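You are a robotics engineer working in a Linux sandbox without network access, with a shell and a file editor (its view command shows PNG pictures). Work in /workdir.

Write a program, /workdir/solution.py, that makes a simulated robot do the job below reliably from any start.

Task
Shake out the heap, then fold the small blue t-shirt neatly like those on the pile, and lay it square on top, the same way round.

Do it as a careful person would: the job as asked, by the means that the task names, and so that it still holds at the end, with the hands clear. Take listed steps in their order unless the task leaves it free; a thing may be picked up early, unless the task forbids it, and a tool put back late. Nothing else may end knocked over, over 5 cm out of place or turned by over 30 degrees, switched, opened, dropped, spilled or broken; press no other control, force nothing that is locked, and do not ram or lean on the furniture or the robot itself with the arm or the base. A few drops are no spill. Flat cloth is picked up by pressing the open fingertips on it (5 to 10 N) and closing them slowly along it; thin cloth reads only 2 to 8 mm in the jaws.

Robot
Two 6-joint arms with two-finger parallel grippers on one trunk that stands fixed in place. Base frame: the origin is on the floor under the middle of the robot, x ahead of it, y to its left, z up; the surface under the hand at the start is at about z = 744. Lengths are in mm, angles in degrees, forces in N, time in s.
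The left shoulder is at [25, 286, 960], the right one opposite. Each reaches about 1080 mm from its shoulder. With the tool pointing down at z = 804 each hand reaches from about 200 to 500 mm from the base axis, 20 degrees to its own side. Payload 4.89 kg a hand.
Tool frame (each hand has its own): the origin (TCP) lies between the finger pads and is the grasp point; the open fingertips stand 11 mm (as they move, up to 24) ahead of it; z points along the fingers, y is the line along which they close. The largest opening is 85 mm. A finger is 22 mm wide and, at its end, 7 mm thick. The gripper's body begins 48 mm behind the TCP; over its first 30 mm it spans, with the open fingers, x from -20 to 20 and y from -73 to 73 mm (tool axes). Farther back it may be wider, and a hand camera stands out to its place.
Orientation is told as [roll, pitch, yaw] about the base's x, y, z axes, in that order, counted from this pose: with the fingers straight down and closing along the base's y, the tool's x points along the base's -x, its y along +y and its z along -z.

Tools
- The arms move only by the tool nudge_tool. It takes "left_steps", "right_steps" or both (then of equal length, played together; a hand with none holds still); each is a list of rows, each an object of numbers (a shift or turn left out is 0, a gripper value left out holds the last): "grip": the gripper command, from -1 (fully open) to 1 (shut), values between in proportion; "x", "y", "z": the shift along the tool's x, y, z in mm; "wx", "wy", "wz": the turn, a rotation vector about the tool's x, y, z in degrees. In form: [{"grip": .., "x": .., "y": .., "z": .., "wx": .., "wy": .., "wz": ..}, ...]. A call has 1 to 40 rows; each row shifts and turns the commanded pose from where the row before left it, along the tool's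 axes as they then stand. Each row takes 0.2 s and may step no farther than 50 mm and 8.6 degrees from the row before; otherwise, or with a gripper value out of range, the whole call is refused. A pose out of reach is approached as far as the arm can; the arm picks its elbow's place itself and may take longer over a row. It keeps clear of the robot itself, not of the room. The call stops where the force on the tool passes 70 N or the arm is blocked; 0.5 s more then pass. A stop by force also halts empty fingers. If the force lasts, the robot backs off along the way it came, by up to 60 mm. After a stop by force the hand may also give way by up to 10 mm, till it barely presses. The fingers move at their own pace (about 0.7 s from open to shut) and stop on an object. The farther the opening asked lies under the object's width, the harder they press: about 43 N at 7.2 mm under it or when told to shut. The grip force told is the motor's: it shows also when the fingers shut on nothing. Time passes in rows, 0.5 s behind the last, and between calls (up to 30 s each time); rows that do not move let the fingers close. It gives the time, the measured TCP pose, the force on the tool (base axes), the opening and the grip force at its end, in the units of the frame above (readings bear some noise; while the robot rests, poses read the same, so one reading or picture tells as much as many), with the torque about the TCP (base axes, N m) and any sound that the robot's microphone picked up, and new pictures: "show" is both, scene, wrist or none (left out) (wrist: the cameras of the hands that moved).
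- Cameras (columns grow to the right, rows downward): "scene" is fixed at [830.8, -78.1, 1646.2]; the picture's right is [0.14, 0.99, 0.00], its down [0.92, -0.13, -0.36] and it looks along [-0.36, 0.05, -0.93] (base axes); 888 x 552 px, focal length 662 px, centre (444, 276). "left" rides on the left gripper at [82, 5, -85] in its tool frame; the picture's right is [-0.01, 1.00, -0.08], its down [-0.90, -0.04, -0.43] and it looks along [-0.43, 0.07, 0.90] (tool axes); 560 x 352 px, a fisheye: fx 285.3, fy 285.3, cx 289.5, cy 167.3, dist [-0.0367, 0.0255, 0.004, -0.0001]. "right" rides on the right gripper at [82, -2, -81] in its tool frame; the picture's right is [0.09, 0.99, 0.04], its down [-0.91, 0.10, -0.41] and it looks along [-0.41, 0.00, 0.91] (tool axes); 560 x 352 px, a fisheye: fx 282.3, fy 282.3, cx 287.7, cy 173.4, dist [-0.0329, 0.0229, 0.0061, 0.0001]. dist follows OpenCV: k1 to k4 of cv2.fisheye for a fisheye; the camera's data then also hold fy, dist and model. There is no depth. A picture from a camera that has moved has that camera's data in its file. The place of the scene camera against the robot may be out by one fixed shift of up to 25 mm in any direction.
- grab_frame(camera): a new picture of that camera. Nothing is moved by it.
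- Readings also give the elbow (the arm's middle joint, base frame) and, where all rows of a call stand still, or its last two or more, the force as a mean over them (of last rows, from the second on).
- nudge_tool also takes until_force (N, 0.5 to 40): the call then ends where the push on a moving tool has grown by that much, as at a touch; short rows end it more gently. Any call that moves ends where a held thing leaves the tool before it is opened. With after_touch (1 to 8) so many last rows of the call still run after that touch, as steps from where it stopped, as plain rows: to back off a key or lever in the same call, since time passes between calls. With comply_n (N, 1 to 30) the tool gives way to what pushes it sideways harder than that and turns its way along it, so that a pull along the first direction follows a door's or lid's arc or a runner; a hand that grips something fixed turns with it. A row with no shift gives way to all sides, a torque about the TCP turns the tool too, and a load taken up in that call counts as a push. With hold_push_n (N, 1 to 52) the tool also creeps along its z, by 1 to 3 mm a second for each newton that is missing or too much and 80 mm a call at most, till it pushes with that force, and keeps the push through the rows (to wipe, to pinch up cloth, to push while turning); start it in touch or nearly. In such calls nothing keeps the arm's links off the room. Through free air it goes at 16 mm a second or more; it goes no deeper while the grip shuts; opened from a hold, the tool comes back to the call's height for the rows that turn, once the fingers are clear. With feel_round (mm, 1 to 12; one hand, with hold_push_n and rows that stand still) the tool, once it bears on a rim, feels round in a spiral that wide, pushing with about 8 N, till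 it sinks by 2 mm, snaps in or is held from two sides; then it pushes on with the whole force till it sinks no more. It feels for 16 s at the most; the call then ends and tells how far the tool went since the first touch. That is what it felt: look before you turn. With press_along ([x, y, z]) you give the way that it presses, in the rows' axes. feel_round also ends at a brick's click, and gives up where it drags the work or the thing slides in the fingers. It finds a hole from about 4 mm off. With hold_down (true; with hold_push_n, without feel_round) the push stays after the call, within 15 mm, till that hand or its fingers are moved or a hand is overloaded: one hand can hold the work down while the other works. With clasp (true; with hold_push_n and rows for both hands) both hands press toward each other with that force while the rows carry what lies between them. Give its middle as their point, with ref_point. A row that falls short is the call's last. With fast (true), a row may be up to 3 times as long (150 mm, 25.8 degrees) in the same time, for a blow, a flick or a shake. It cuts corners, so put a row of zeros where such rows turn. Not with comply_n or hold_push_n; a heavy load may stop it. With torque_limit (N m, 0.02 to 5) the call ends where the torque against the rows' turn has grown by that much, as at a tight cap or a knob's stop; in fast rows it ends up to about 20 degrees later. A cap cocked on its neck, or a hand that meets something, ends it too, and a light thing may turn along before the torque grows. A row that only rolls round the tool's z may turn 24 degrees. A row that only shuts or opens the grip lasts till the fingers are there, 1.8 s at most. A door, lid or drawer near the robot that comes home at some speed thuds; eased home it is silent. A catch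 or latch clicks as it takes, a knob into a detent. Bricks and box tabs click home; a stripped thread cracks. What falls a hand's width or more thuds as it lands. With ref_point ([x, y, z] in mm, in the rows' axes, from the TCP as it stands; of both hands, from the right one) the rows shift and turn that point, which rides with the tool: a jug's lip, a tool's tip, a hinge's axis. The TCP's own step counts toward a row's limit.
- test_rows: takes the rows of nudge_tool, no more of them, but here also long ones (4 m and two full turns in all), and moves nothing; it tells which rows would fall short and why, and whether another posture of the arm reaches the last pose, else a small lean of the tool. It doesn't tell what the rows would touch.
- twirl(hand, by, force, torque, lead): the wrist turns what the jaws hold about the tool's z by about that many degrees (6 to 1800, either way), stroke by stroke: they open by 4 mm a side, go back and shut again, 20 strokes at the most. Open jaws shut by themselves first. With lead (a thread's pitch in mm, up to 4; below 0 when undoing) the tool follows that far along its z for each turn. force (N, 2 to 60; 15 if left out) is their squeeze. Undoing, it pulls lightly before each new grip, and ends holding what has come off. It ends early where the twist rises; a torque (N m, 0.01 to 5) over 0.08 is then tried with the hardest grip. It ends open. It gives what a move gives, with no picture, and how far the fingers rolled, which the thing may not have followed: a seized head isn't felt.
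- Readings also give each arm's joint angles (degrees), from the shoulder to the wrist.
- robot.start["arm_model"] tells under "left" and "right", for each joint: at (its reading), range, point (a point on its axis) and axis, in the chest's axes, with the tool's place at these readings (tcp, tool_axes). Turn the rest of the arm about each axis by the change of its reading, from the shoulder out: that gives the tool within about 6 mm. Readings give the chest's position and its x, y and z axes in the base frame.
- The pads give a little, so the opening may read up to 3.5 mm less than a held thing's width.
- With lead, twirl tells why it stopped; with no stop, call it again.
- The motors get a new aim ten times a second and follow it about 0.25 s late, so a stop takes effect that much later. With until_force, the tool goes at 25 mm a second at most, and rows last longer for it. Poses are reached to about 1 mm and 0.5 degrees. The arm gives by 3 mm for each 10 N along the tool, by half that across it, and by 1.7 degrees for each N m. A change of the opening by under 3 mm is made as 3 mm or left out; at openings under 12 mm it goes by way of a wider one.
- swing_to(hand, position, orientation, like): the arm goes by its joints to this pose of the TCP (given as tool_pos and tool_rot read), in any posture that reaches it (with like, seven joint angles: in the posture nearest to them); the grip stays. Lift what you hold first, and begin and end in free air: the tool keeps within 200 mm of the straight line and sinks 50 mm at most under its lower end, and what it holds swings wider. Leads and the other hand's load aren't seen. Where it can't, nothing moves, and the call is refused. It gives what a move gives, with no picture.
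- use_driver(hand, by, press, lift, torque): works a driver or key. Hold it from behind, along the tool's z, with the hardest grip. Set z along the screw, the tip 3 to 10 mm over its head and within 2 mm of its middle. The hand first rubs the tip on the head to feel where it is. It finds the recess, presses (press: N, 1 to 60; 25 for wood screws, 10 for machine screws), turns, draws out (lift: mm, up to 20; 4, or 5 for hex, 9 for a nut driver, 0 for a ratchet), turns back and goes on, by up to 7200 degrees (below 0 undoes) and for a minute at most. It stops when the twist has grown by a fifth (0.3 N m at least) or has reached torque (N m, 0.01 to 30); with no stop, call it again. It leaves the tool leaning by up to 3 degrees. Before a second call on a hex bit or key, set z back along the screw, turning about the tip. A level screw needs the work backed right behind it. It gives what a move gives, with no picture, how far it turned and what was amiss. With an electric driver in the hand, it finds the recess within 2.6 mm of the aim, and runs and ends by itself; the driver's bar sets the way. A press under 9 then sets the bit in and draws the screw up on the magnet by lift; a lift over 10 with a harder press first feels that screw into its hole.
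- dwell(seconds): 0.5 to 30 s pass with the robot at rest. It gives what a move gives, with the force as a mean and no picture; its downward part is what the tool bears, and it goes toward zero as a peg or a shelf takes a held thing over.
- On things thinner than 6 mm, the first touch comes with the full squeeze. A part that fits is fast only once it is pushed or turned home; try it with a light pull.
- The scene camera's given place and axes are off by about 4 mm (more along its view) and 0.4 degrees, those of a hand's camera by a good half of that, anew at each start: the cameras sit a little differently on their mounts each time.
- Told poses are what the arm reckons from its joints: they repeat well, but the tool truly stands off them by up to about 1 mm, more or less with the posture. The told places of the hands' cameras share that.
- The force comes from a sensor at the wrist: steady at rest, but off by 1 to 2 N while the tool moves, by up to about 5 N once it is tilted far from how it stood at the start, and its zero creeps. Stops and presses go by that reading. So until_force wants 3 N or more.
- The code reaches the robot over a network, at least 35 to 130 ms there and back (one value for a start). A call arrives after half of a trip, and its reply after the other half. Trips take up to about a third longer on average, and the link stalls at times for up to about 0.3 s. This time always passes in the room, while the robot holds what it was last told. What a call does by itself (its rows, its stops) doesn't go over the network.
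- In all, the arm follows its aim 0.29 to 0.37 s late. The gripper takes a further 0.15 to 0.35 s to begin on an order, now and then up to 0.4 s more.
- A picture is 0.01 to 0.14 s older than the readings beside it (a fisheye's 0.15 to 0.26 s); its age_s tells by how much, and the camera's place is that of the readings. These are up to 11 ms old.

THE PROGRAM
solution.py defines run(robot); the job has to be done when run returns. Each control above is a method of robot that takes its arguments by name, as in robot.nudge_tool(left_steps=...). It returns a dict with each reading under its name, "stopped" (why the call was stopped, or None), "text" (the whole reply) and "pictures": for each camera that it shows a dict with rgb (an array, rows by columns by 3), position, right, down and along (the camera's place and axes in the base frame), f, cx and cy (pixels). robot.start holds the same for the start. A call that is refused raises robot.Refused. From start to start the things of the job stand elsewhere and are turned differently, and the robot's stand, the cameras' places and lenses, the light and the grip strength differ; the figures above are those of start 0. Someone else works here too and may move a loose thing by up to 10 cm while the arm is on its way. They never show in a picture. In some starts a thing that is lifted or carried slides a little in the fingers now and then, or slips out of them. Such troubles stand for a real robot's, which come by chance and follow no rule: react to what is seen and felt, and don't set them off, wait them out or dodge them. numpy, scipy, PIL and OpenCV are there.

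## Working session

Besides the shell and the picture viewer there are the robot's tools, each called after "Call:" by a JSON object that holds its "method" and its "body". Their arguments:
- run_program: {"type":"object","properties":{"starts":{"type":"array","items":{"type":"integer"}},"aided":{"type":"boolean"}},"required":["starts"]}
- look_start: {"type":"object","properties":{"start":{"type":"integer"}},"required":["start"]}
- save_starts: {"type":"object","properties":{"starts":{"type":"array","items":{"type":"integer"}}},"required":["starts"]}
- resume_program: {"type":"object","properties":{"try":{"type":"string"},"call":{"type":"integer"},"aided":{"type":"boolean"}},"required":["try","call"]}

Start 0 reads:
clock: 0.0
left_tool_pos: [628.2, 134.3, 1027.8]
left_tool_rot: [0.0, 0.0, 0.0]
left_force: [0.0, 0.0, 0.0]
left_torque: [0.0, 0.0, 0.0]
left_grip_width: 85.2
left_grip_force: 0.0
left_joint angles: [14.5, 19.3, 0.0, 84.2, 103.5, 90.0, 14.5]
left_elbow: [193.7, 378.1, 1360.9]
right_tool_pos: [334.9, -196.6, 1087.5]
right_tool_rot: [0.1, 0.2, -0.2]
right_force: [0.0, 0.0, 0.0]
right_torque: [0.0, 0.0, 0.0]
right_grip_width: 85.2
right_grip_force: 0.2
right_joint angles: [16.8, -22.6, 0.0, 115.9, 93.1, 89.9, 16.9]
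right_elbow: [-98.2, -460.1, 1351.9]
chest position: [0.1, -0.1, 960.0]
chest axes: [[1.0, -0.0003, 0.0], [0.0003, 1.0, 0.0], [0.0, 0.0, 1.0]]
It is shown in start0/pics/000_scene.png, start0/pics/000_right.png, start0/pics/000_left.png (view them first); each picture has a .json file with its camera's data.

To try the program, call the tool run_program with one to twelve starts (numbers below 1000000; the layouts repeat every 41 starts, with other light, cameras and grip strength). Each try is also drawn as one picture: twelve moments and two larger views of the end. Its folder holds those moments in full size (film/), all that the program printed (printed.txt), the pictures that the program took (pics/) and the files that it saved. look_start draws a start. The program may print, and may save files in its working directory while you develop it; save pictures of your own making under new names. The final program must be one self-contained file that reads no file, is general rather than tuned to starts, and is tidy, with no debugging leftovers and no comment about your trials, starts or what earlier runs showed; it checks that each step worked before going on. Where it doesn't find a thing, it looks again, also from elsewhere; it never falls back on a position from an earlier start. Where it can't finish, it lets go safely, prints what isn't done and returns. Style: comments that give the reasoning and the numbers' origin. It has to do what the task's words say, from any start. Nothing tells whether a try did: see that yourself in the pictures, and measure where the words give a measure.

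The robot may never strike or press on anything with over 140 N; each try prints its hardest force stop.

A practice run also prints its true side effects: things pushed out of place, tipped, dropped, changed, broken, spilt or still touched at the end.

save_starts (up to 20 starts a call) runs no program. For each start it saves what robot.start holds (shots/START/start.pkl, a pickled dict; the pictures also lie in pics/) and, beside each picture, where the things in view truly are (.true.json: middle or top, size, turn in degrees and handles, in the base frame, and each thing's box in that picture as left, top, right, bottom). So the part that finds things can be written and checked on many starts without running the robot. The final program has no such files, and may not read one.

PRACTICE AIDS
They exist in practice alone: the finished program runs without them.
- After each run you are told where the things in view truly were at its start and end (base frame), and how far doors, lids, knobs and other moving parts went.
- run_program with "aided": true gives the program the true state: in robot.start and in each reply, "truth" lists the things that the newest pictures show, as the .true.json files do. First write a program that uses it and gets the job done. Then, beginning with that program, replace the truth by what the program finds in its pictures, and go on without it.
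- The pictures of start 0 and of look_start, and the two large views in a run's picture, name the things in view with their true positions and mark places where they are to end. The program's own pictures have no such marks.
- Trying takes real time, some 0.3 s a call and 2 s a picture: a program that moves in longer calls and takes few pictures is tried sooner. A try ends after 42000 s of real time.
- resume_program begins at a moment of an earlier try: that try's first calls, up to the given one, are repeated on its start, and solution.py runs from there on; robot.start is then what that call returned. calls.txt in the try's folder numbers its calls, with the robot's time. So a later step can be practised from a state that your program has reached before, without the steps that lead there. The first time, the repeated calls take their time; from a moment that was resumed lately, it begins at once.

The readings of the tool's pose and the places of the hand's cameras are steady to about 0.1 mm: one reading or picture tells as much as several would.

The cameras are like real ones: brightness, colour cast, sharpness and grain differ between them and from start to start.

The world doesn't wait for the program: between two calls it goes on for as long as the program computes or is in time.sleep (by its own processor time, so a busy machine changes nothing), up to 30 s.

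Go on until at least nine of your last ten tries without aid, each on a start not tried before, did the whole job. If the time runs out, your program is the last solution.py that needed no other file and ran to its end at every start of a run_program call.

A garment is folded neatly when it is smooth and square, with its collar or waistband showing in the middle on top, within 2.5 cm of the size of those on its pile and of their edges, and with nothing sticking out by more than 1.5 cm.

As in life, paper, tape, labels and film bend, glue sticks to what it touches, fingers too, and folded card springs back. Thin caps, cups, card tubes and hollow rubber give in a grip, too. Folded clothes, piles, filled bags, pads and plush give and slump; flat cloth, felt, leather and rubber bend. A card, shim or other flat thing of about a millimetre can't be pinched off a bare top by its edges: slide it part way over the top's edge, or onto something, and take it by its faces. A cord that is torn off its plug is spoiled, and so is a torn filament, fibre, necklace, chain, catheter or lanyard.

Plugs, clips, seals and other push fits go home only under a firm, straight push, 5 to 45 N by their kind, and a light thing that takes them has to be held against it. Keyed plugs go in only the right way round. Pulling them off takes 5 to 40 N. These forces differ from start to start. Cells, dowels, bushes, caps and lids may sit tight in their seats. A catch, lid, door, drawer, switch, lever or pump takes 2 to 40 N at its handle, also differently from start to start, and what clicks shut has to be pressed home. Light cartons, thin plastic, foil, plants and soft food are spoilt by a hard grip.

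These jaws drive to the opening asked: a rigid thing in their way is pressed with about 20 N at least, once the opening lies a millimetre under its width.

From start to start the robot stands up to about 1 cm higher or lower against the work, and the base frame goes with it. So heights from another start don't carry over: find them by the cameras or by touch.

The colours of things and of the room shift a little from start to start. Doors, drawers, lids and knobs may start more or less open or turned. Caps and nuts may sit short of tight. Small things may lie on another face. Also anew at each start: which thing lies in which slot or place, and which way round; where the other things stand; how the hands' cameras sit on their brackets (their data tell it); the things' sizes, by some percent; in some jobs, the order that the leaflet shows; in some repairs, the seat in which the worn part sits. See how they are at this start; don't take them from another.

```bash
cd /workdir; ls -laR . | head -50; for f in start0/pics/*.json; do echo $f; cat $f; echo; done; nproc; free -g; python3 -c "import numpy, scipy, cv2, PIL; print(numpy.__version__, scipy.__version__, cv2.__version__, PIL.__version__)"; pip list 2>/dev/null
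```

```text
.:
total 16
drwxr-xr-x  4 agent agent 4096 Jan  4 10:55 .
drwxr-xr-x 22 root  root  4096 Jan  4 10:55 ..
drwxr-xr-x  2 agent agent 4096 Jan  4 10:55 pics
drwxr-xr-x  3 agent agent 4096 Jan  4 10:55 start0

./pics:
total 8
drwxr-xr-x 2 agent agent 4096 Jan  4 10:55 .
drwxr-xr-x 4 agent agent 4096 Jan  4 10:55 ..

./start0:
total 12
drwxr-xr-x 3 agent agent 4096 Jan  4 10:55 .
drwxr-xr-x 4 agent agent 4096 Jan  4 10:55 ..
drwxr-xr-x 2 agent agent 4096 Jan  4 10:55 pics

./start0/pics:
total 1296
drwxr-xr-x 2 agent agent   4096 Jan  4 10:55 .
drwxr-xr-x 3 agent agent   4096 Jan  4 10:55 ..
-rw-r--r-- 1 agent agent    271 Jan  1  1970 000_left.json
-rw-r--r-- 1 agent agent 299133 Jan  1  1970 000_left.png
-rw-r--r-- 1 agent agent    274 Jan  1  1970 000_right.json
-rw-r--r-- 1 agent agent 273065 Jan  1  1970 000_right.png
-rw-r--r-- 1 agent agent    194 Jan  1  1970 000_scene.json
-rw-r--r-- 1 agent agent 728125 Jan  1  1970 000_scene.png
start0/pics/000_left.json
{"position": [547.0, 139.9, 1113.1], "right": [0.0073, 0.9969, 0.0788], "down": [0.9034, -0.0403, 0.4269], "along": [0.4288, 0.068, -0.9008], "f": 285.3, "cx": 289.5, "cy": 167.3, "fy": 285.3, "dist": [-0.0367, 0.0255, 0.004, -0.0001], "model": "fisheye", "age_s": 0.245}
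start0/pics/000_right.json
{"position": [252.8, -198.1, 1168.6], "right": [-0.0912, 0.9952, -0.0369], "down": [0.9091, 0.0983, 0.4048], "along": [0.4065, 0.0034, -0.9137], "f": 282.3, "cx": 287.7, "cy": 173.4, "fy": 282.3, "dist": [-0.0329, 0.0229, 0.0061, 0.0001], "model": "fisheye", "age_s": 0.222}
start0/pics/000_scene.json
{"position": [830.8, -78.1, 1646.2], "right": [0.144, 0.9896, 0.0], "down": [0.9223, -0.1343, -0.3623], "along": [-0.3585, 0.0522, -0.9321], "f": 662.1, "cx": 444.0, "cy": 276.0, "age_s": 0.041}
2
               total        used        free      shared  buff/cache   available
Mem:               3           0           3           0           0           3
Swap:              0           0           0
2.3.5 1.16.1 4.12.0 12.3.0
```

View /workdir/start0/pics/000_scene.png

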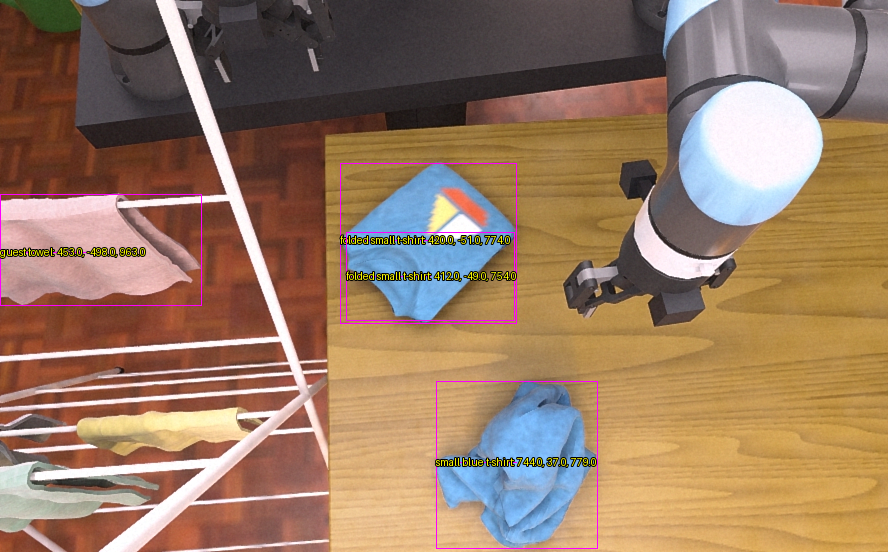

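View /workdir/start0/pics/000_right.png

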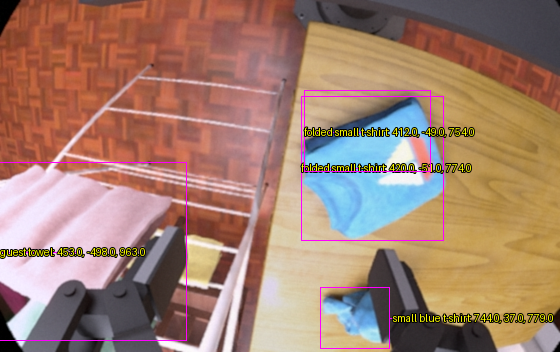

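View /workdir/start0/pics/000_left.png

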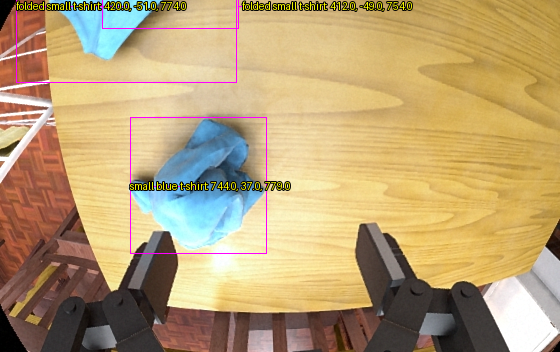

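Call:
{"method": "save_starts", "body": {"starts": [0,1,2,3,4,5,6,7,8,9,10,11,12,13,14,15,16,17,18,19]}}

```text
shots/0: start.pkl, pics/000_scene.true.json, pics/000_right.true.json, pics/000_left.true.json
shots/1: start.pkl, pics/000_scene.true.json, pics/000_right.true.json, pics/000_left.true.json
shots/2: start.pkl, pics/000_scene.true.json, pics/000_right.true.json, pics/000_left.true.json
shots/3: start.pkl, pics/000_scene.true.json, pics/000_right.true.json, pics/000_left.true.json
shots/4: start.pkl, pics/000_scene.true.json, pics/000_right.true.json, pics/000_left.true.json
shots/5: start.pkl, pics/000_scene.true.json, pics/000_right.true.json, pics/000_left.true.json
shots/6: start.pkl, pics/000_scene.true.json, pics/000_right.true.json, pics/000_left.true.json
shots/7: start.pkl, pics/000_scene.true.json, pics/000_right.true.json, pics/000_left.true.json
shots/8: start.pkl, pics/000_scene.true.json, pics/000_right.true.json, pics/000_left.true.json
shots/9: start.pkl, pics/000_scene.true.json, pics/000_right.true.json, pics/000_left.true.json
shots/10: start.pkl, pics/000_scene.true.json, pics/000_right.true.json, pics/000_left.true.json
shots/11: start.pkl, pics/000_scene.true.json, pics/000_right.true.json, pics/000_left.true.json
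shots/12: start.pkl, pics/000_scene.true.json, pics/000_right.true.json, pics/000_left.true.json
shots/13: start.pkl, pics/000_scene.true.json, pics/000_right.true.json, pics/000_left.true.json
shots/14: start.pkl, pics/000_scene.true.json, pics/000_right.true.json, pics/000_left.true.json
shots/15: start.pkl, pics/000_scene.true.json, pics/000_right.true.json, pics/000_left.true.json
shots/16: start.pkl, pics/000_scene.true.json, pics/000_right.true.json, pics/000_left.true.json
shots/17: start.pkl, pics/000_scene.true.json, pics/000_right.true.json, pics/000_left.true.json
shots/18: start.pkl, pics/000_scene.true.json, pics/000_right.true.json, pics/000_left.true.json
shots/19: start.pkl, pics/000_scene.true.json, pics/000_right.true.json, pics/000_left.true.json
```

Call:
{"method": "look_start", "body": {"start": 1}}

```text
clock: 0.0
left_tool_pos: [627.4, 281.6, 1007.1]
left_tool_rot: [0.0, 0.0, 0.0]
left_force: [0.0, 0.0, 0.0]
left_torque: [0.0, 0.0, 0.0]
left_grip_width: 85.3
left_grip_force: 0.0
left_joint angles: [0.5, 13.2, 0.0, 95.4, 108.5, 90.0, 0.4]
left_elbow: [157.1, 412.0, 1374.2]
right_tool_pos: [342.9, -182.3, 1114.2]
right_tool_rot: [0.1, 0.1, 0.0]
right_force: [0.0, 0.0, 0.0]
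right_torque: [0.0, 0.0, 0.0]
right_grip_width: 85.3
right_grip_force: 0.0
right_joint angles: [18.7, -20.3, 0.0, 110.6, 90.2, 89.9, 18.7]
right_elbow: [-82.0, -460.9, 1358.9]
chest position: [0.0, -0.0, 960.0]
chest axes: [[1.0, -0.0002, 0.0], [0.0002, 1.0, 0.0], [0.0, 0.0, 1.0]]
pictures: runs/002_start1/pics/000_scene.png, runs/002_start1/pics/000_right.png, runs/002_start1/pics/000_left.png
```

```bash
cd /workdir; cat shots/0/pics/000_scene.true.json; echo; cat shots/1/pics/000_scene.true.json; echo; python3 -c "
import pickle
d=pickle.load(open('shots/0/start.pkl','rb'))
for k,v in d.items():
    if k=='pictures':
        for c,p in v.items(): print(c,{a:(b if a!='rgb' else b.shape) for a,b in p.items()})
    else: print(k,':',v)
"
python3 -c "
from PIL import Image
for b in range(2):
  W=Image.new('RGB',(592*3,368*4))
  for i in range(10):
    W.paste(Image.open(f'shots/{b*10+i}/pics/000_scene.png').resize((592,368)),((i%3)*592,(i//3)*368))
  W.save(f'pics/m{b}.png')
"
```

```text
{"time_s": 0.0, "things": [{"name": "small blue t-shirt", "centre": [744.0, 37.0, 779.0], "corners": [[847.0, 0.0, 746.0], [752.0, 130.0, 751.0], [641.0, 54.0, 751.0], [741.0, -83.0, 756.0]], "top_z": 861.0, "own_corners": [[754.0, 80.0, 746.0], [770.0, 29.0, 746.0], [745.0, -79.0, 745.0], [689.0, 81.0, 745.0]], "lies_open": 0.18, "neck": [741.0, 7.0, 801.0], "box": [436, 381, 597, 548]}, {"name": "guest towel", "centre": [453.0, -498.0, 963.0], "corners": [[454.0, -642.0, 1023.0], [473.0, -356.0, 894.0], [451.0, -349.0, 856.0], [431.0, -637.0, 907.0]], "top_z": 1067.0, "own_corners": [[451.0, -349.0, 856.0], [432.0, -636.0, 860.0], [454.0, -634.0, 861.0], [472.0, -357.0, 866.0]], "lies_open": 0.07, "box": [0, 194, 201, 305]}, {"name": "folded small t-shirt", "centre": [420.0, -51.0, 774.0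], "corners": [[547.0, -69.0, 780.0], [409.0, 82.0, 777.0], [295.0, 1.0, 777.0], [395.0, -177.0, 781.0]], "top_z": 785.0, "box": [340, 163, 516, 323]}, {"name": "folded small t-shirt", "centre": [412.0, -49.0, 754.0], "corners": [[537.0, -74.0, 762.0], [407.0, 83.0, 758.0], [290.0, 7.0, 757.0], [381.0, -174.0, 761.0]], "top_z": 764.0, "box": [346, 232, 514, 320]}]}
{"time_s": 0.0, "things": [{"name": "small blue t-shirt", "centre": [713.0, 82.0, 774.0], "corners": [[815.0, 2.0, 751.0], [811.0, 124.0, 763.0], [619.0, 119.0, 784.0], [631.0, 0.0, 749.0]], "top_z": 843.0, "own_corners": [[785.0, 93.0, 746.0], [751.0, 104.0, 746.0], [665.0, 23.0, 745.0], [791.0, 13.0, 745.0]], "lies_open": 0.22, "neck": [709.0, 59.0, 746.0], "box": [292, 399, 470, 552]}, {"name": "guest towel", "centre": [483.0, -454.0, 963.0], "corners": [[493.0, -598.0, 1022.0], [494.0, -311.0, 894.0], [472.0, -306.0, 855.0], [469.0, -595.0, 907.0]], "top_z": 1067.0, "own_corners": [[472.0, -306.0, 855.0], [471.0, -594.0, 860.0], [492.0, -591.0, 861.0], [493.0, -312.0, 866.0]], "lies_open": 0.07, "box": [390, 0, 463, 124]}, {"name": "folded small t-shirt", "centre": [374.0, 0.0, 774.0], "corners": [[466.0, -91.0, 781.0], [461.0, 95.0, 780.0], [259.0, 65.0, 777.0], [262.0, -74.0, 776.0]], "top_z": 785.0, "box": [520, 245, 713, 423]}, {"name": "folded small t-shirt", "centre": [369.0, -6.0, 754.0], "corners": [[456.0, -101.0, 761.0], [459.0, 84.0, 762.0], [257.0, 64.0, 757.0], [254.0, -75.0, 757.0]], "top_z": 764.0, "box": [521, 250, 669, 395]}]}
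stopped : None
text : clock: 0.0
left_tool_pos: [628.2, 134.3, 1027.8]
left_tool_rot: [0.0, 0.0, 0.0]
left_force: [0.0, 0.0, 0.0]
left_torque: [0.0, 0.0, 0.0]
left_grip_width: 85.2
left_grip_force: 0.0
left_joint angles: [14.5, 19.3, 0.0, 84.2, 103.5, 90.0, 14.5]
left_elbow: [193.7, 378.1, 1360.9]
right_tool_pos: [334.9, -196.6, 1087.5]
right_tool_rot: [0.1, 0.2, -0.2]
right_force: [0.0, 0.0, 0.0]
right_torque: [0.0, 0.0, 0.0]
right_grip_width: 85.2
right_grip_force: 0.2
right_joint angles: [16.8, -22.6, 0.0, 115.9, 93.1, 89.9, 16.9]
right_elbow: [-98.2, -460.1, 1351.9]
chest position: [0.1, -0.1, 960.0]
chest axes: [[1.0, -0.0003, 0.0], [0.0003, 1.0, 0.0], [0.0, 0.0, 1.0]]
clock : 0.0
left_tool_pos : [628.2, 134.3, 1027.8]
left_tool_rot : [0.0, 0.0, 0.0]
left_force : [0.0, 0.0, 0.0]
left_torque : [0.0, 0.0, 0.0]
left_grip_width : 85.2
left_grip_force : 0.0
left_joint angles : [14.5, 19.3, 0.0, 84.2, 103.5, 90.0, 14.5]
left_elbow : [193.7, 378.1, 1360.9]
right_tool_pos : [334.9, -196.6, 1087.5]
right_tool_rot : [0.1, 0.2, -0.2]
right_force : [0.0, 0.0, 0.0]
right_torque : [0.0, 0.0, 0.0]
right_grip_width : 85.2
right_grip_force : 0.2
right_joint angles : [16.8, -22.6, 0.0, 115.9, 93.1, 89.9, 16.9]
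right_elbow : [-98.2, -460.1, 1351.9]
chest position : [0.1, -0.1, 960.0]
chest axes : [[1.0, -0.0003, 0.0], [0.0003, 1.0, 0.0], [0.0, 0.0, 1.0]]
scene {'position': array([ 830.8,  -78.1, 1646.2]), 'right': array([0.144 , 0.9896, 0.    ]), 'down': array([ 0.9223, -0.1343, -0.3623]), 'along': array([-0.3585,  0.0522, -0.9321]), 'f': 662.1, 'cx': 444.0, 'cy': 276.0, 'age_s': 0.041, 'rgb': (552, 888, 3)}
right {'position': array([ 252.8, -198.1, 1168.6]), 'right': array([-0.0912,  0.9952, -0.0369]), 'down': array([0.9091, 0.0983, 0.4048]), 'along': array([ 0.4065,  0.0034, -0.9137]), 'f': 282.3, 'cx': 287.7, 'cy': 173.4, 'fy': 282.3, 'dist': array([-0.0329,  0.0229,  0.0061,  0.0001]), 'model': 'fisheye', 'age_s': 0.222, 'rgb': (352, 560, 3)}
left {'position': array([ 547. ,  139.9, 1113.1]), 'right': array([0.0073, 0.9969, 0.0788]), 'down': array([ 0.9034, -0.0403,  0.4269]), 'along': array([ 0.4288,  0.068 , -0.9008]), 'f': 285.3, 'cx': 289.5, 'cy': 167.3, 'fy': 285.3, 'dist': array([-0.0367,  0.0255,  0.004 , -0.0001]), 'model': 'fisheye', 'age_s': 0.245, 'rgb': (352, 560, 3)}
arm_model : {'left': {'at': [14.52, 19.26, 0.0, 84.21, 103.5, 89.99, 14.52], 'range': [[-170.0, 170.0], [-95.0, 112.0], [0.0, 0.0], [2.0, 164.0], [-66.0, 273.0], [-170.0, 170.0], [-175.0, 175.0]], 'point': [[60.0, 420.0, 0.0], [25.4, 286.4, 0.0], [25.4, 286.4, 0.0], [194.0, 378.1, 401.2], [563.0, 282.5, 309.9], [531.1, 159.5, 309.9], [628.0, 134.4, 210.0]], 'axis': [[0.0, 0.0, -1.0], [0.2508, 0.968, 0.0], [0.0, 0.0, 0.0], [0.2508, 0.968, 0.0], [-0.2508, -0.968, 0.0], [0.968, -0.2508, 0.0006], [-0.0005, 0.0003, 1.0]], 'slides': [False, False, False, False, False, False, False], 'tcp': [628.1, 134.4, 67.9], 'tool_axes': [[-1.0, 0.0001, -0.0005], [0.0001, 1.0, -0.0003], [0.0005, -0.0003, -1.0]]}, 'right':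 {'at': [16.77, -22.57, 0.0, 115.88, 93.14, 89.87, 16.92], 'range': [[-170.0, 170.0], [-95.0, 112.0], [0.0, 0.0], [2.0, 164.0], [-66.0, 273.0], [-170.0, 170.0], [-175.0, 175.0]], 'point': [[60.0, -420.0, 0.0], [20.2, -287.9, 0.0], [20.2, -287.9, 0.0], [-98.2, -460.4, 392.4], [276.5, -347.5, 369.9], [239.9, -225.9, 369.9], [335.3, -196.9, 269.6]], 'axis': [[0.0, 0.0, 1.0], [-0.2884, 0.9575, 0.0], [0.0, 0.0, 0.0], [-0.2884, 0.9575, 0.0], [0.2884, -0.9575, 0.0], [-0.9575, -0.2884, 0.0027], [-0.0033, 0.0013, -1.0]], 'slides': [False, False, False, False, False, False, False], 'tcp': [334.8, -196.7, 127.5], 'tool_axes': [[-1.0, 0.0028, 0.0033], [0.0028, 1.0, 0.0013], [-0.0033, 0.0013, -1.0]]}}
```

View /workdir/pics/m0.png

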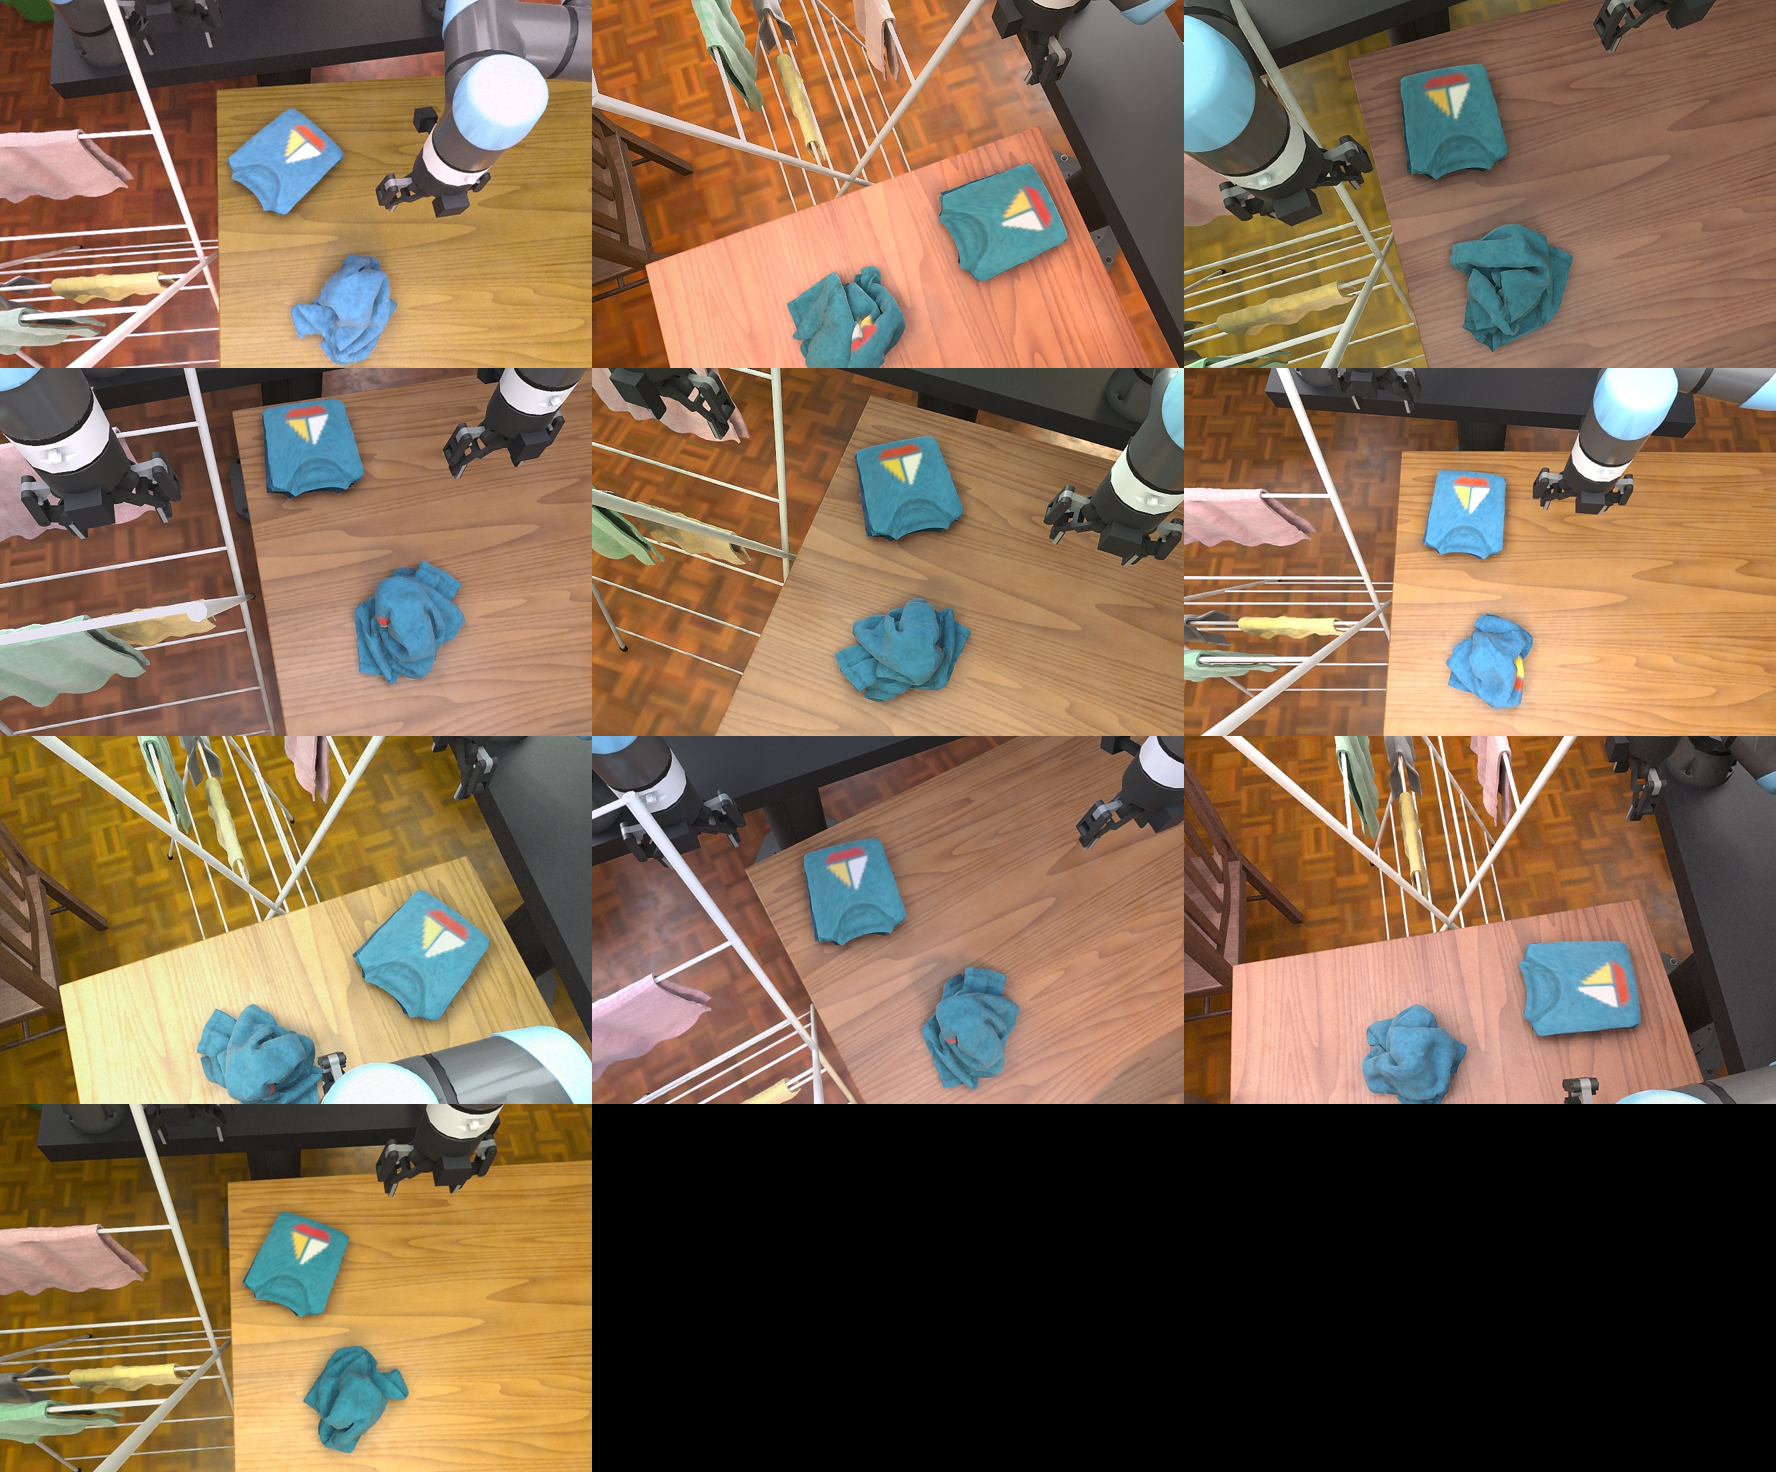

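View /workdir/pics/m1.png

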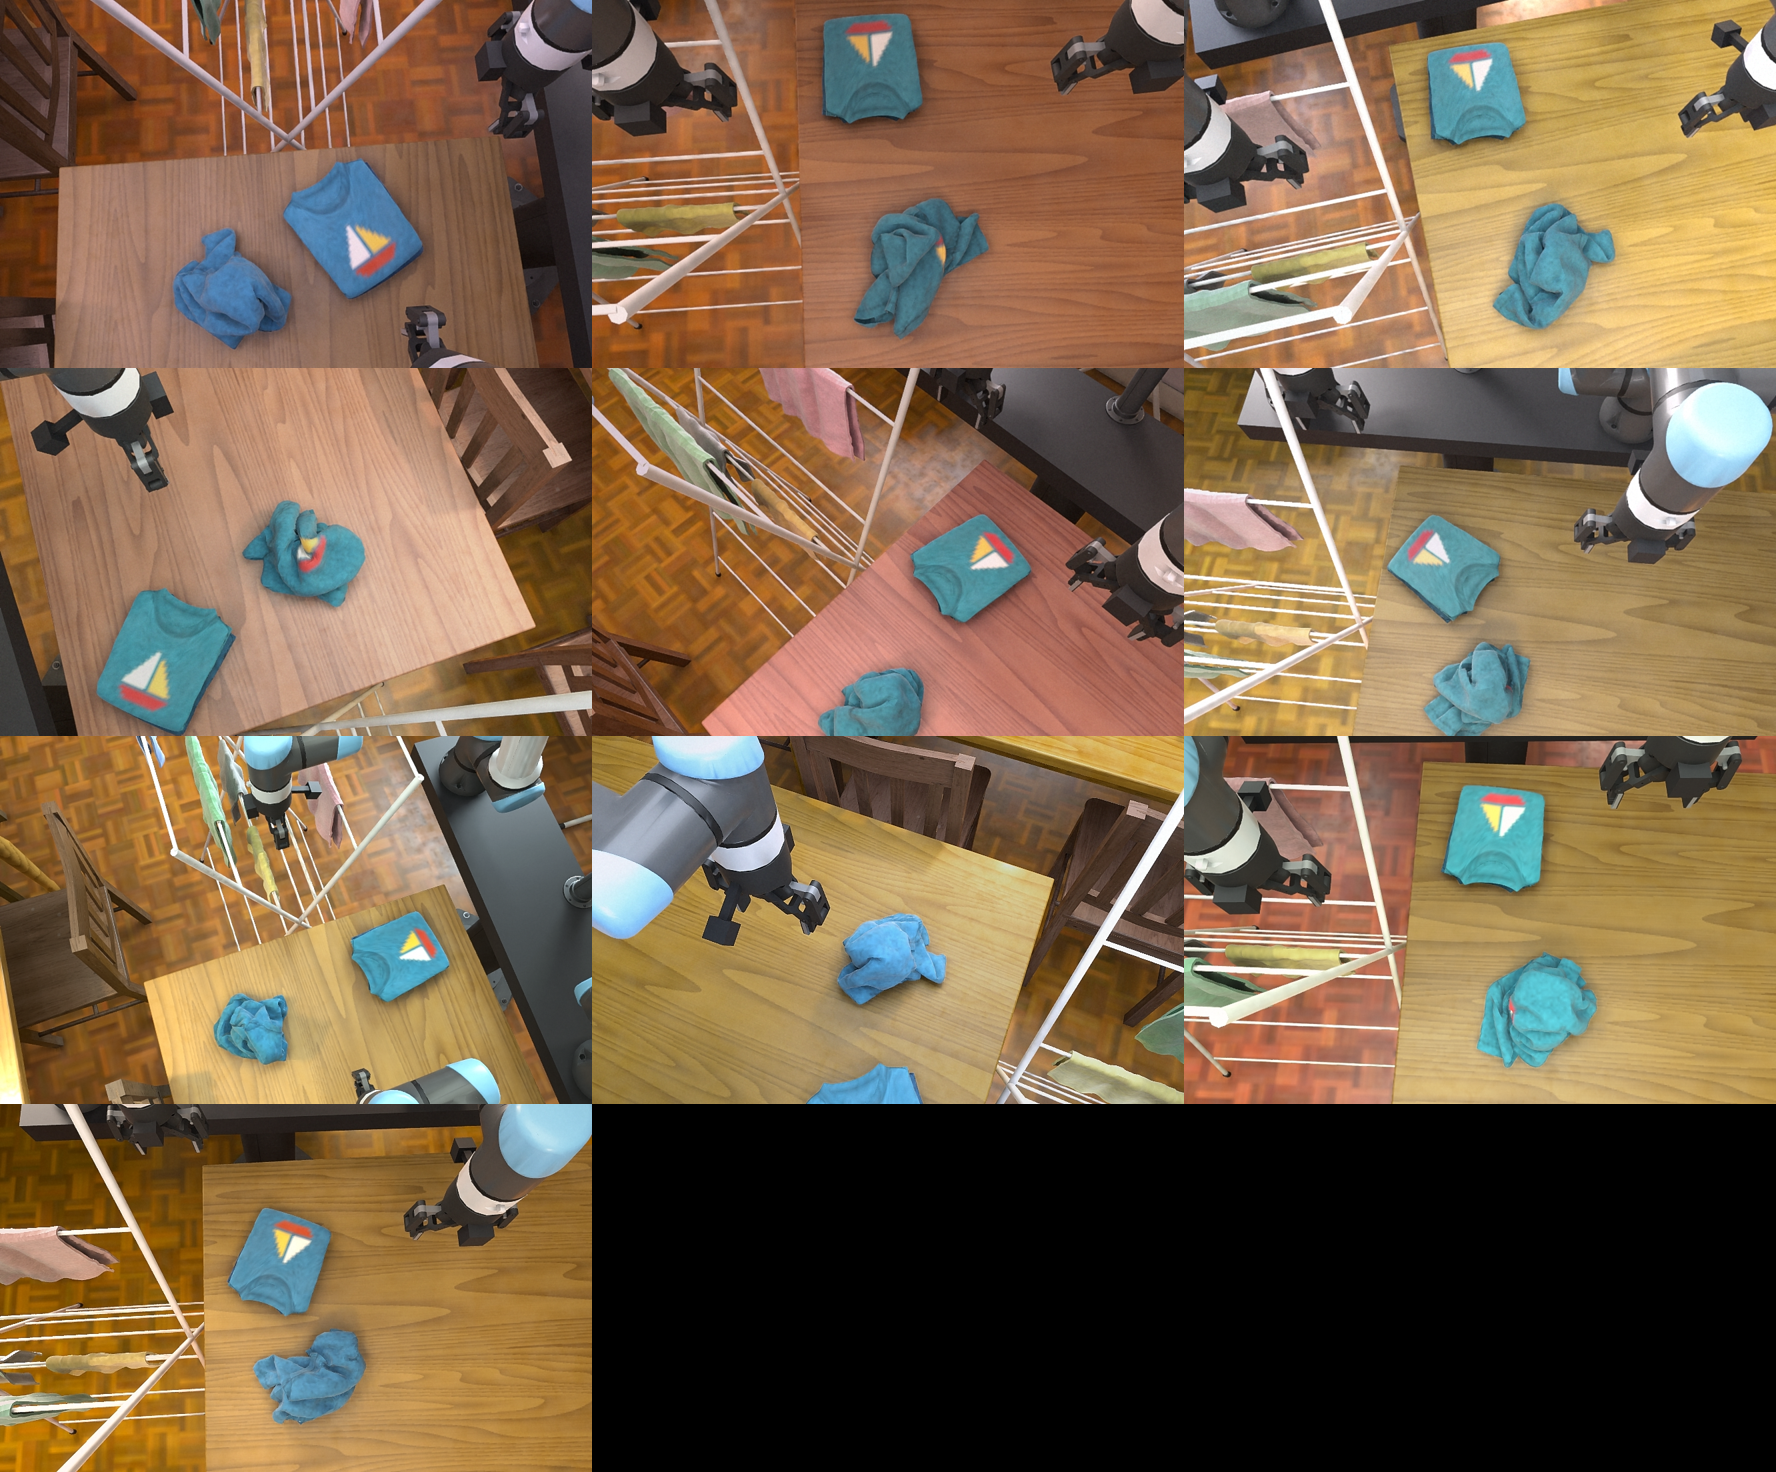

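```bash
cd /workdir; python3 -c "
import json,pickle,numpy as np
for s in range(20):
    d=pickle.load(open(f'shots/{s}/start.pkl','rb'))
    T={}
    for c in ['scene','left','right']:
        for t in json.load(open(f'shots/{s}/pics/000_{c}.true.json'))['things']:
            T[(t['name'],tuple(t.get('centre',[0])))]=t
    print(s,'cam',d['pictures']['scene']['position'],d['pictures']['scene']['f'],'L',d['left_tool_pos'],'R',d['right_tool_pos'])
    for k,t in T.items():
        if 'folded' in k[0]:
            c=np.array(t['corners'])[:,:2]; print('    ',k, np.round(np.linalg.norm(c-np.roll(c,1,0),axis=1)),t['top_z'])
        else: print('    ',k,t.get('top_z'))
"
```

```text
0 cam [ 830.8  -78.1 1646.2] 662.1 L [628.2, 134.3, 1027.8] R [334.9, -196.6, 1087.5]
     ('small blue t-shirt', (744.0, 37.0, 779.0)) 861.0
     ('guest towel', (453.0, -498.0, 963.0)) 1067.0
     ('folded small t-shirt', (420.0, -51.0, 774.0)) [186. 205. 140. 204.] 785.0
     ('folded small t-shirt', (412.0, -49.0, 754.0)) [185. 204. 140. 203.] 764.0
1 cam [ 652.1   80.  1735.6] 758.3 L [627.4, 281.6, 1007.1] R [342.9, -182.3, 1114.2]
     ('small blue t-shirt', (713.0, 82.0, 774.0)) 843.0
     ('guest towel', (483.0, -454.0, 963.0)) 1067.0
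     ('folded small t-shirt', (374.0, 0.0, 774.0)) [205. 186. 204. 139.] 785.0
     ('folded small t-shirt', (369.0, -6.0, 754.0)) [204. 185. 203. 139.] 764.0
2 cam [ 774.2 -152.7 1650.7] 758.3 L [531.7, 178.2, 1088.3] R [574.0, -272.3, 1084.4]
     ('small blue t-shirt', (730.0, -73.0, 761.0)) 816.0
     ('guest towel', (438.0, -517.0, 952.0)) 1056.0
     ('wash cloth', (626.0, -436.0, 764.0)) 823.0
     ('hand towel', (692.0, -587.0, 932.0)) 1056.0
     ('folded small t-shirt', (414.0, -56.0, 763.0)) [187. 205. 139. 204.] 773.0
     ('folded small t-shirt', (407.0, -61.0, 743.0)) [186. 203. 140. 203.] 753.0
3 cam [ 960.4 -188.9 1616.5] 758.3 L [629.5, 156.6, 1009.1] R [668.8, -334.1, 1115.4]
     ('small blue t-shirt', (768.0, 41.0, 777.0)) 856.0
     ('guest towel', (502.0, -482.0, 965.0)) 1068.0
     ('hand towel', (760.0, -533.0, 944.0)) 1068.0
     ('wash cloth', (684.0, -388.0, 777.0)) 835.0
     ('folded small t-shirt', (381.0, -41.0, 775.0)) [185. 204. 139. 204.] 786.0
     ('folded small t-shirt', (375.0, -47.0, 755.0)) [186. 203. 140. 203.] 765.0
4 cam [ 932.6  172.6 1639.4] 758.3 L [592.4, 328.5, 1042.5] R [637.1, -216.4, 1111.4]
     ('small blue t-shirt', (739.0, 133.0, 775.0)) 854.0
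     ('guest towel', (501.0, -424.0, 962.0)) 1066.0
     ('hand towel', (762.0, -459.0, 942.0)) 1066.0
     ('wash cloth', (676.0, -319.0, 774.0)) 833.0
     ('face flannel', (846.0, -543.0, 1236.0)) 1300.0
     ('folded small t-shirt', (432.0, 24.0, 773.0)) [203. 186. 205. 139.] 784.0
5 cam [ 808.5   61.1 1659.2] 597.2 L [526.6, 191.2, 1040.2] R [353.6, -160.1, 1039.8]
     ('small blue t-shirt', (782.0, 85.0, 775.0)) 840.0
     ('folded small t-shirt', (445.0, -3.0, 774.0)) [186. 205. 139. 204.] 785.0
     ('folded small t-shirt', (440.0, -9.0, 754.0)) [186. 204. 138. 203.] 764.0
     ('guest towel', (575.0, -459.0, 963.0)) 1067.0
6 cam [ 694.6  246.7 1664.2] 758.3 L [658.6, 273.5, 1031.3] R [352.6, -161.4, 1034.3]
     ('small blue t-shirt', (748.0, 152.0, 771.0)) 851.0
     ('guest towel', (533.0, -415.0, 959.0)) 1062.0
     ('folded small t-shirt', (410.0, 43.0, 770.0)) [204. 187. 205. 139.] 780.0
     ('folded small t-shirt', (409.0, 34.0, 749.0)) [203. 185. 204. 139.] 760.0
7 cam [ 867.9  -54.  1690.2] 729.7 L [643.7, 392.4, 1083.5] R [444.3, -165.9, 1081.6]
     ('small blue t-shirt', (796.0, 142.0, 774.0)) 854.0
     ('guest towel', (614.0, -416.0, 962.0)) 1065.0
     ('folded small t-shirt', (453.0, 37.0, 773.0)) [187. 205. 139. 203.] 783.0
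     ('folded small t-shirt', (446.0, 32.0, 753.0)) [185. 203. 139. 204.] 763.0
8 cam [ 649.   330.7 1695.7] 758.3 L [524.5, 343.9, 1094.2] R [358.5, -148.1, 1073.6]
     ('small blue t-shirt', (735.0, 168.0, 773.0)) 841.0
     ('guest towel', (547.0, -389.0, 957.0)) 1060.0
     ('folded small t-shirt', (417.0, 64.0, 767.0)) [186. 205. 139. 203.] 778.0
     ('folded small t-shirt', (411.0, 59.0, 747.0)) [186. 203. 140. 203.] 757.0
9 cam [ 841.5   31.3 1652.7] 655.7 L [515.9, 221.5, 1112.5] R [367.3, -124.9, 1066.0]
     ('small blue t-shirt', (780.0, 129.0, 780.0)) 862.0
     ('guest towel', (535.0, -402.0, 964.0)) 1068.0
     ('folded small t-shirt', (488.0, 42.0, 775.0)) [186. 205. 140. 204.] 786.0
     ('folded small t-shirt', (480.0, 39.0, 755.0)) [185. 204. 139. 203.] 765.0
10 cam [ 629.1  130.9 1667.2] 758.3 L [519.1, 210.9, 1094.4] R [366.5, -126.9, 1044.7]
     ('small blue t-shirt', (757.0, 111.0, 777.0)) 859.0
     ('folded small t-shirt', (538.0, -1.0, 772.0)) [185. 203. 139. 202.] 783.0
     ('folded small t-shirt', (530.0, 1.0, 752.0)) [186. 203. 140. 204.] 762.0
     ('guest towel', (517.0, -448.0, 961.0)) 1065.0
11 cam [ 813.   -45.3 1665.3] 758.3 L [602.4, 236.7, 1112.6] R [591.5, -258.4, 1118.3]
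     ('small blue t-shirt', (756.0, 8.0, 775.0)) 841.0
     ('guest towel', (458.0, -475.0, 965.0)) 1069.0
     ('hand towel', (715.0, -529.0, 945.0)) 1069.0
     ('wash cloth', (640.0, -383.0, 777.0)) 836.0
12 cam [ 902.7 -148.6 1685.8] 758.3 L [670.5, 265.8, 1023.3] R [625.9, -364.5, 1098.4]
     ('small blue t-shirt', (765.0, 17.0, 771.0)) 836.0
     ('guest towel', (472.0, -480.0, 961.0)) 1065.0
     ('hand towel', (729.0, -537.0, 941.0)) 1065.0
     ('wash cloth', (656.0, -390.0, 773.0)) 832.0
13 cam [ 578.5 -151.7 1681.4] 758.3 L [531.5, 177.6, 1090.0] R [577.4, -310.9, 1116.8]
     ('small blue t-shirt', (704.0, 40.0, 778.0)) 852.0
     ('guest towel', (442.0, -494.0, 964.0)) 1068.0
     ('hand towel', (697.0, -560.0, 944.0)) 1068.0
     ('wash cloth', (629.0, -410.0, 776.0)) 835.0
     ('folded small t-shirt', (394.0, -26.0, 775.0)) [204. 187. 205. 140.] 786.0
     ('folded small t-shirt', (394.0, -34.0, 755.0)) [203. 185. 203. 139.] 765.0
14 cam [ 840.   149.5 1609.5] 655.7 L [519.1, 212.1, 1067.2] R [342.8, -180.9, 994.1]
     ('small blue t-shirt', (811.0, 75.0, 765.0)) 837.0
     ('guest towel', (498.0, -454.0, 950.0)) 1053.0
     ('folded small t-shirt', (469.0, -1.0, 760.0)) [187. 205. 140. 204.] 771.0
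     ('folded small t-shirt', (462.0, -6.0, 740.0)) [185. 203. 139. 203.] 750.0
     ('wash cloth', (673.0, -349.0, 762.0)) 820.0
15 cam [ 788.8  109.2 1687.2] 641.7 L [534.4, 290.9, 1103.4] R [342.6, -182.2, 1083.7]
     ('small blue t-shirt', (736.0, 107.0, 764.0)) 843.0
     ('guest towel', (481.0, -443.0, 951.0)) 1055.0
     ('folded small t-shirt', (474.0, 4.0, 762.0)) [204. 187. 205. 139.] 773.0
     ('folded small t-shirt', (476.0, -4.0, 742.0)) [204. 186. 203. 140.] 752.0
16 cam [ 748.4  250.2 2020.7] 758.3 L [638.4, 321.6, 1004.7] R [650.1, -267.1, 1078.7]
     ('small blue t-shirt', (811.0, 93.0, 774.0)) 856.0
     ('guest towel', (504.0, -426.0, 954.0)) 1057.0
     ('hand towel', (765.0, -459.0, 934.0)) 1058.0
     ('wash cloth', (678.0, -319.0, 766.0)) 824.0
     ('face flannel', (850.0, -542.0, 1227.0)) 1291.0
     ('folded small t-shirt', (415.0, 15.0, 765.0)) [203. 186. 204. 139.] 775.0
17 cam [ 357.1  -40.9 1649.2] 758.3 L [619.4, 191.6, 1100.0] R [353.6, -159.8, 1069.5]
     ('small blue t-shirt', (752.0, 93.0, 777.0)) 860.0
     ('guest towel', (482.0, -453.0, 962.0)) 1066.0
     ('folded small t-shirt', (442.0, -4.0, 773.0)) [204. 186. 205. 139.] 783.0
     ('folded small t-shirt', (442.0, -13.0, 753.0)) [203. 185. 204. 139.] 763.0
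18 cam [ 881.   -69.  1643.1] 758.3 L [534.9, 167.5, 1098.5] R [650.8, -298.5, 1064.5]
     ('small blue t-shirt', (740.0, 59.0, 762.0)) 824.0
     ('guest towel', (472.0, -474.0, 951.0)) 1055.0
     ('hand towel', (730.0, -529.0, 931.0)) 1055.0
     ('wash cloth', (655.0, -382.0, 763.0)) 822.0
     ('folded small t-shirt', (407.0, -14.0, 762.0)) [186. 204. 140. 204.] 773.0
     ('folded small t-shirt', (400.0, -19.0, 742.0)) [186. 203. 139. 203.] 752.0
19 cam [ 782.2   57.7 1670.1] 644.0 L [540.5, 300.2, 1041.7] R [362.0, -139.6, 1019.7]
     ('small blue t-shirt', (751.0, 104.0, 762.0)) 811.0
     ('folded small t-shirt', (499.0, 34.0, 764.0)) [186. 204. 140. 204.] 775.0
     ('guest towel', (527.0, -434.0, 953.0)) 1057.0
     ('folded small t-shirt', (492.0, 31.0, 744.0)) [185. 204. 139. 203.] 754.0
```

```bash
cd /workdir; python3 -c "
from PIL import Image
W=Image.new('RGB',(560*3,352*4))
for i,s in enumerate([1,2,3,7,13,16]):
    W.paste(Image.open(f'shots/{s}/pics/000_left.png'),((i%3)*560,(i//3)*704))
    W.paste(Image.open(f'shots/{s}/pics/000_right.png'),((i%3)*560,(i//3)*704+352))
W.save(f'pics/m0.png')
a=Image.open('shots/10/pics/000_scene.png').crop((400,220,660,460)).resize((780,720),Image.BICUBIC)
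b=Image.open('shots/13/pics/000_scene.png').crop((120,312,380,552)).resize((780,720),Image.BICUBIC)
W=Image.new('RGB',(1560,720));W.paste(a,(0,0));W.paste(b,(780,0));W.save('pics/m1.png')
"
```

```text
(no output)
```

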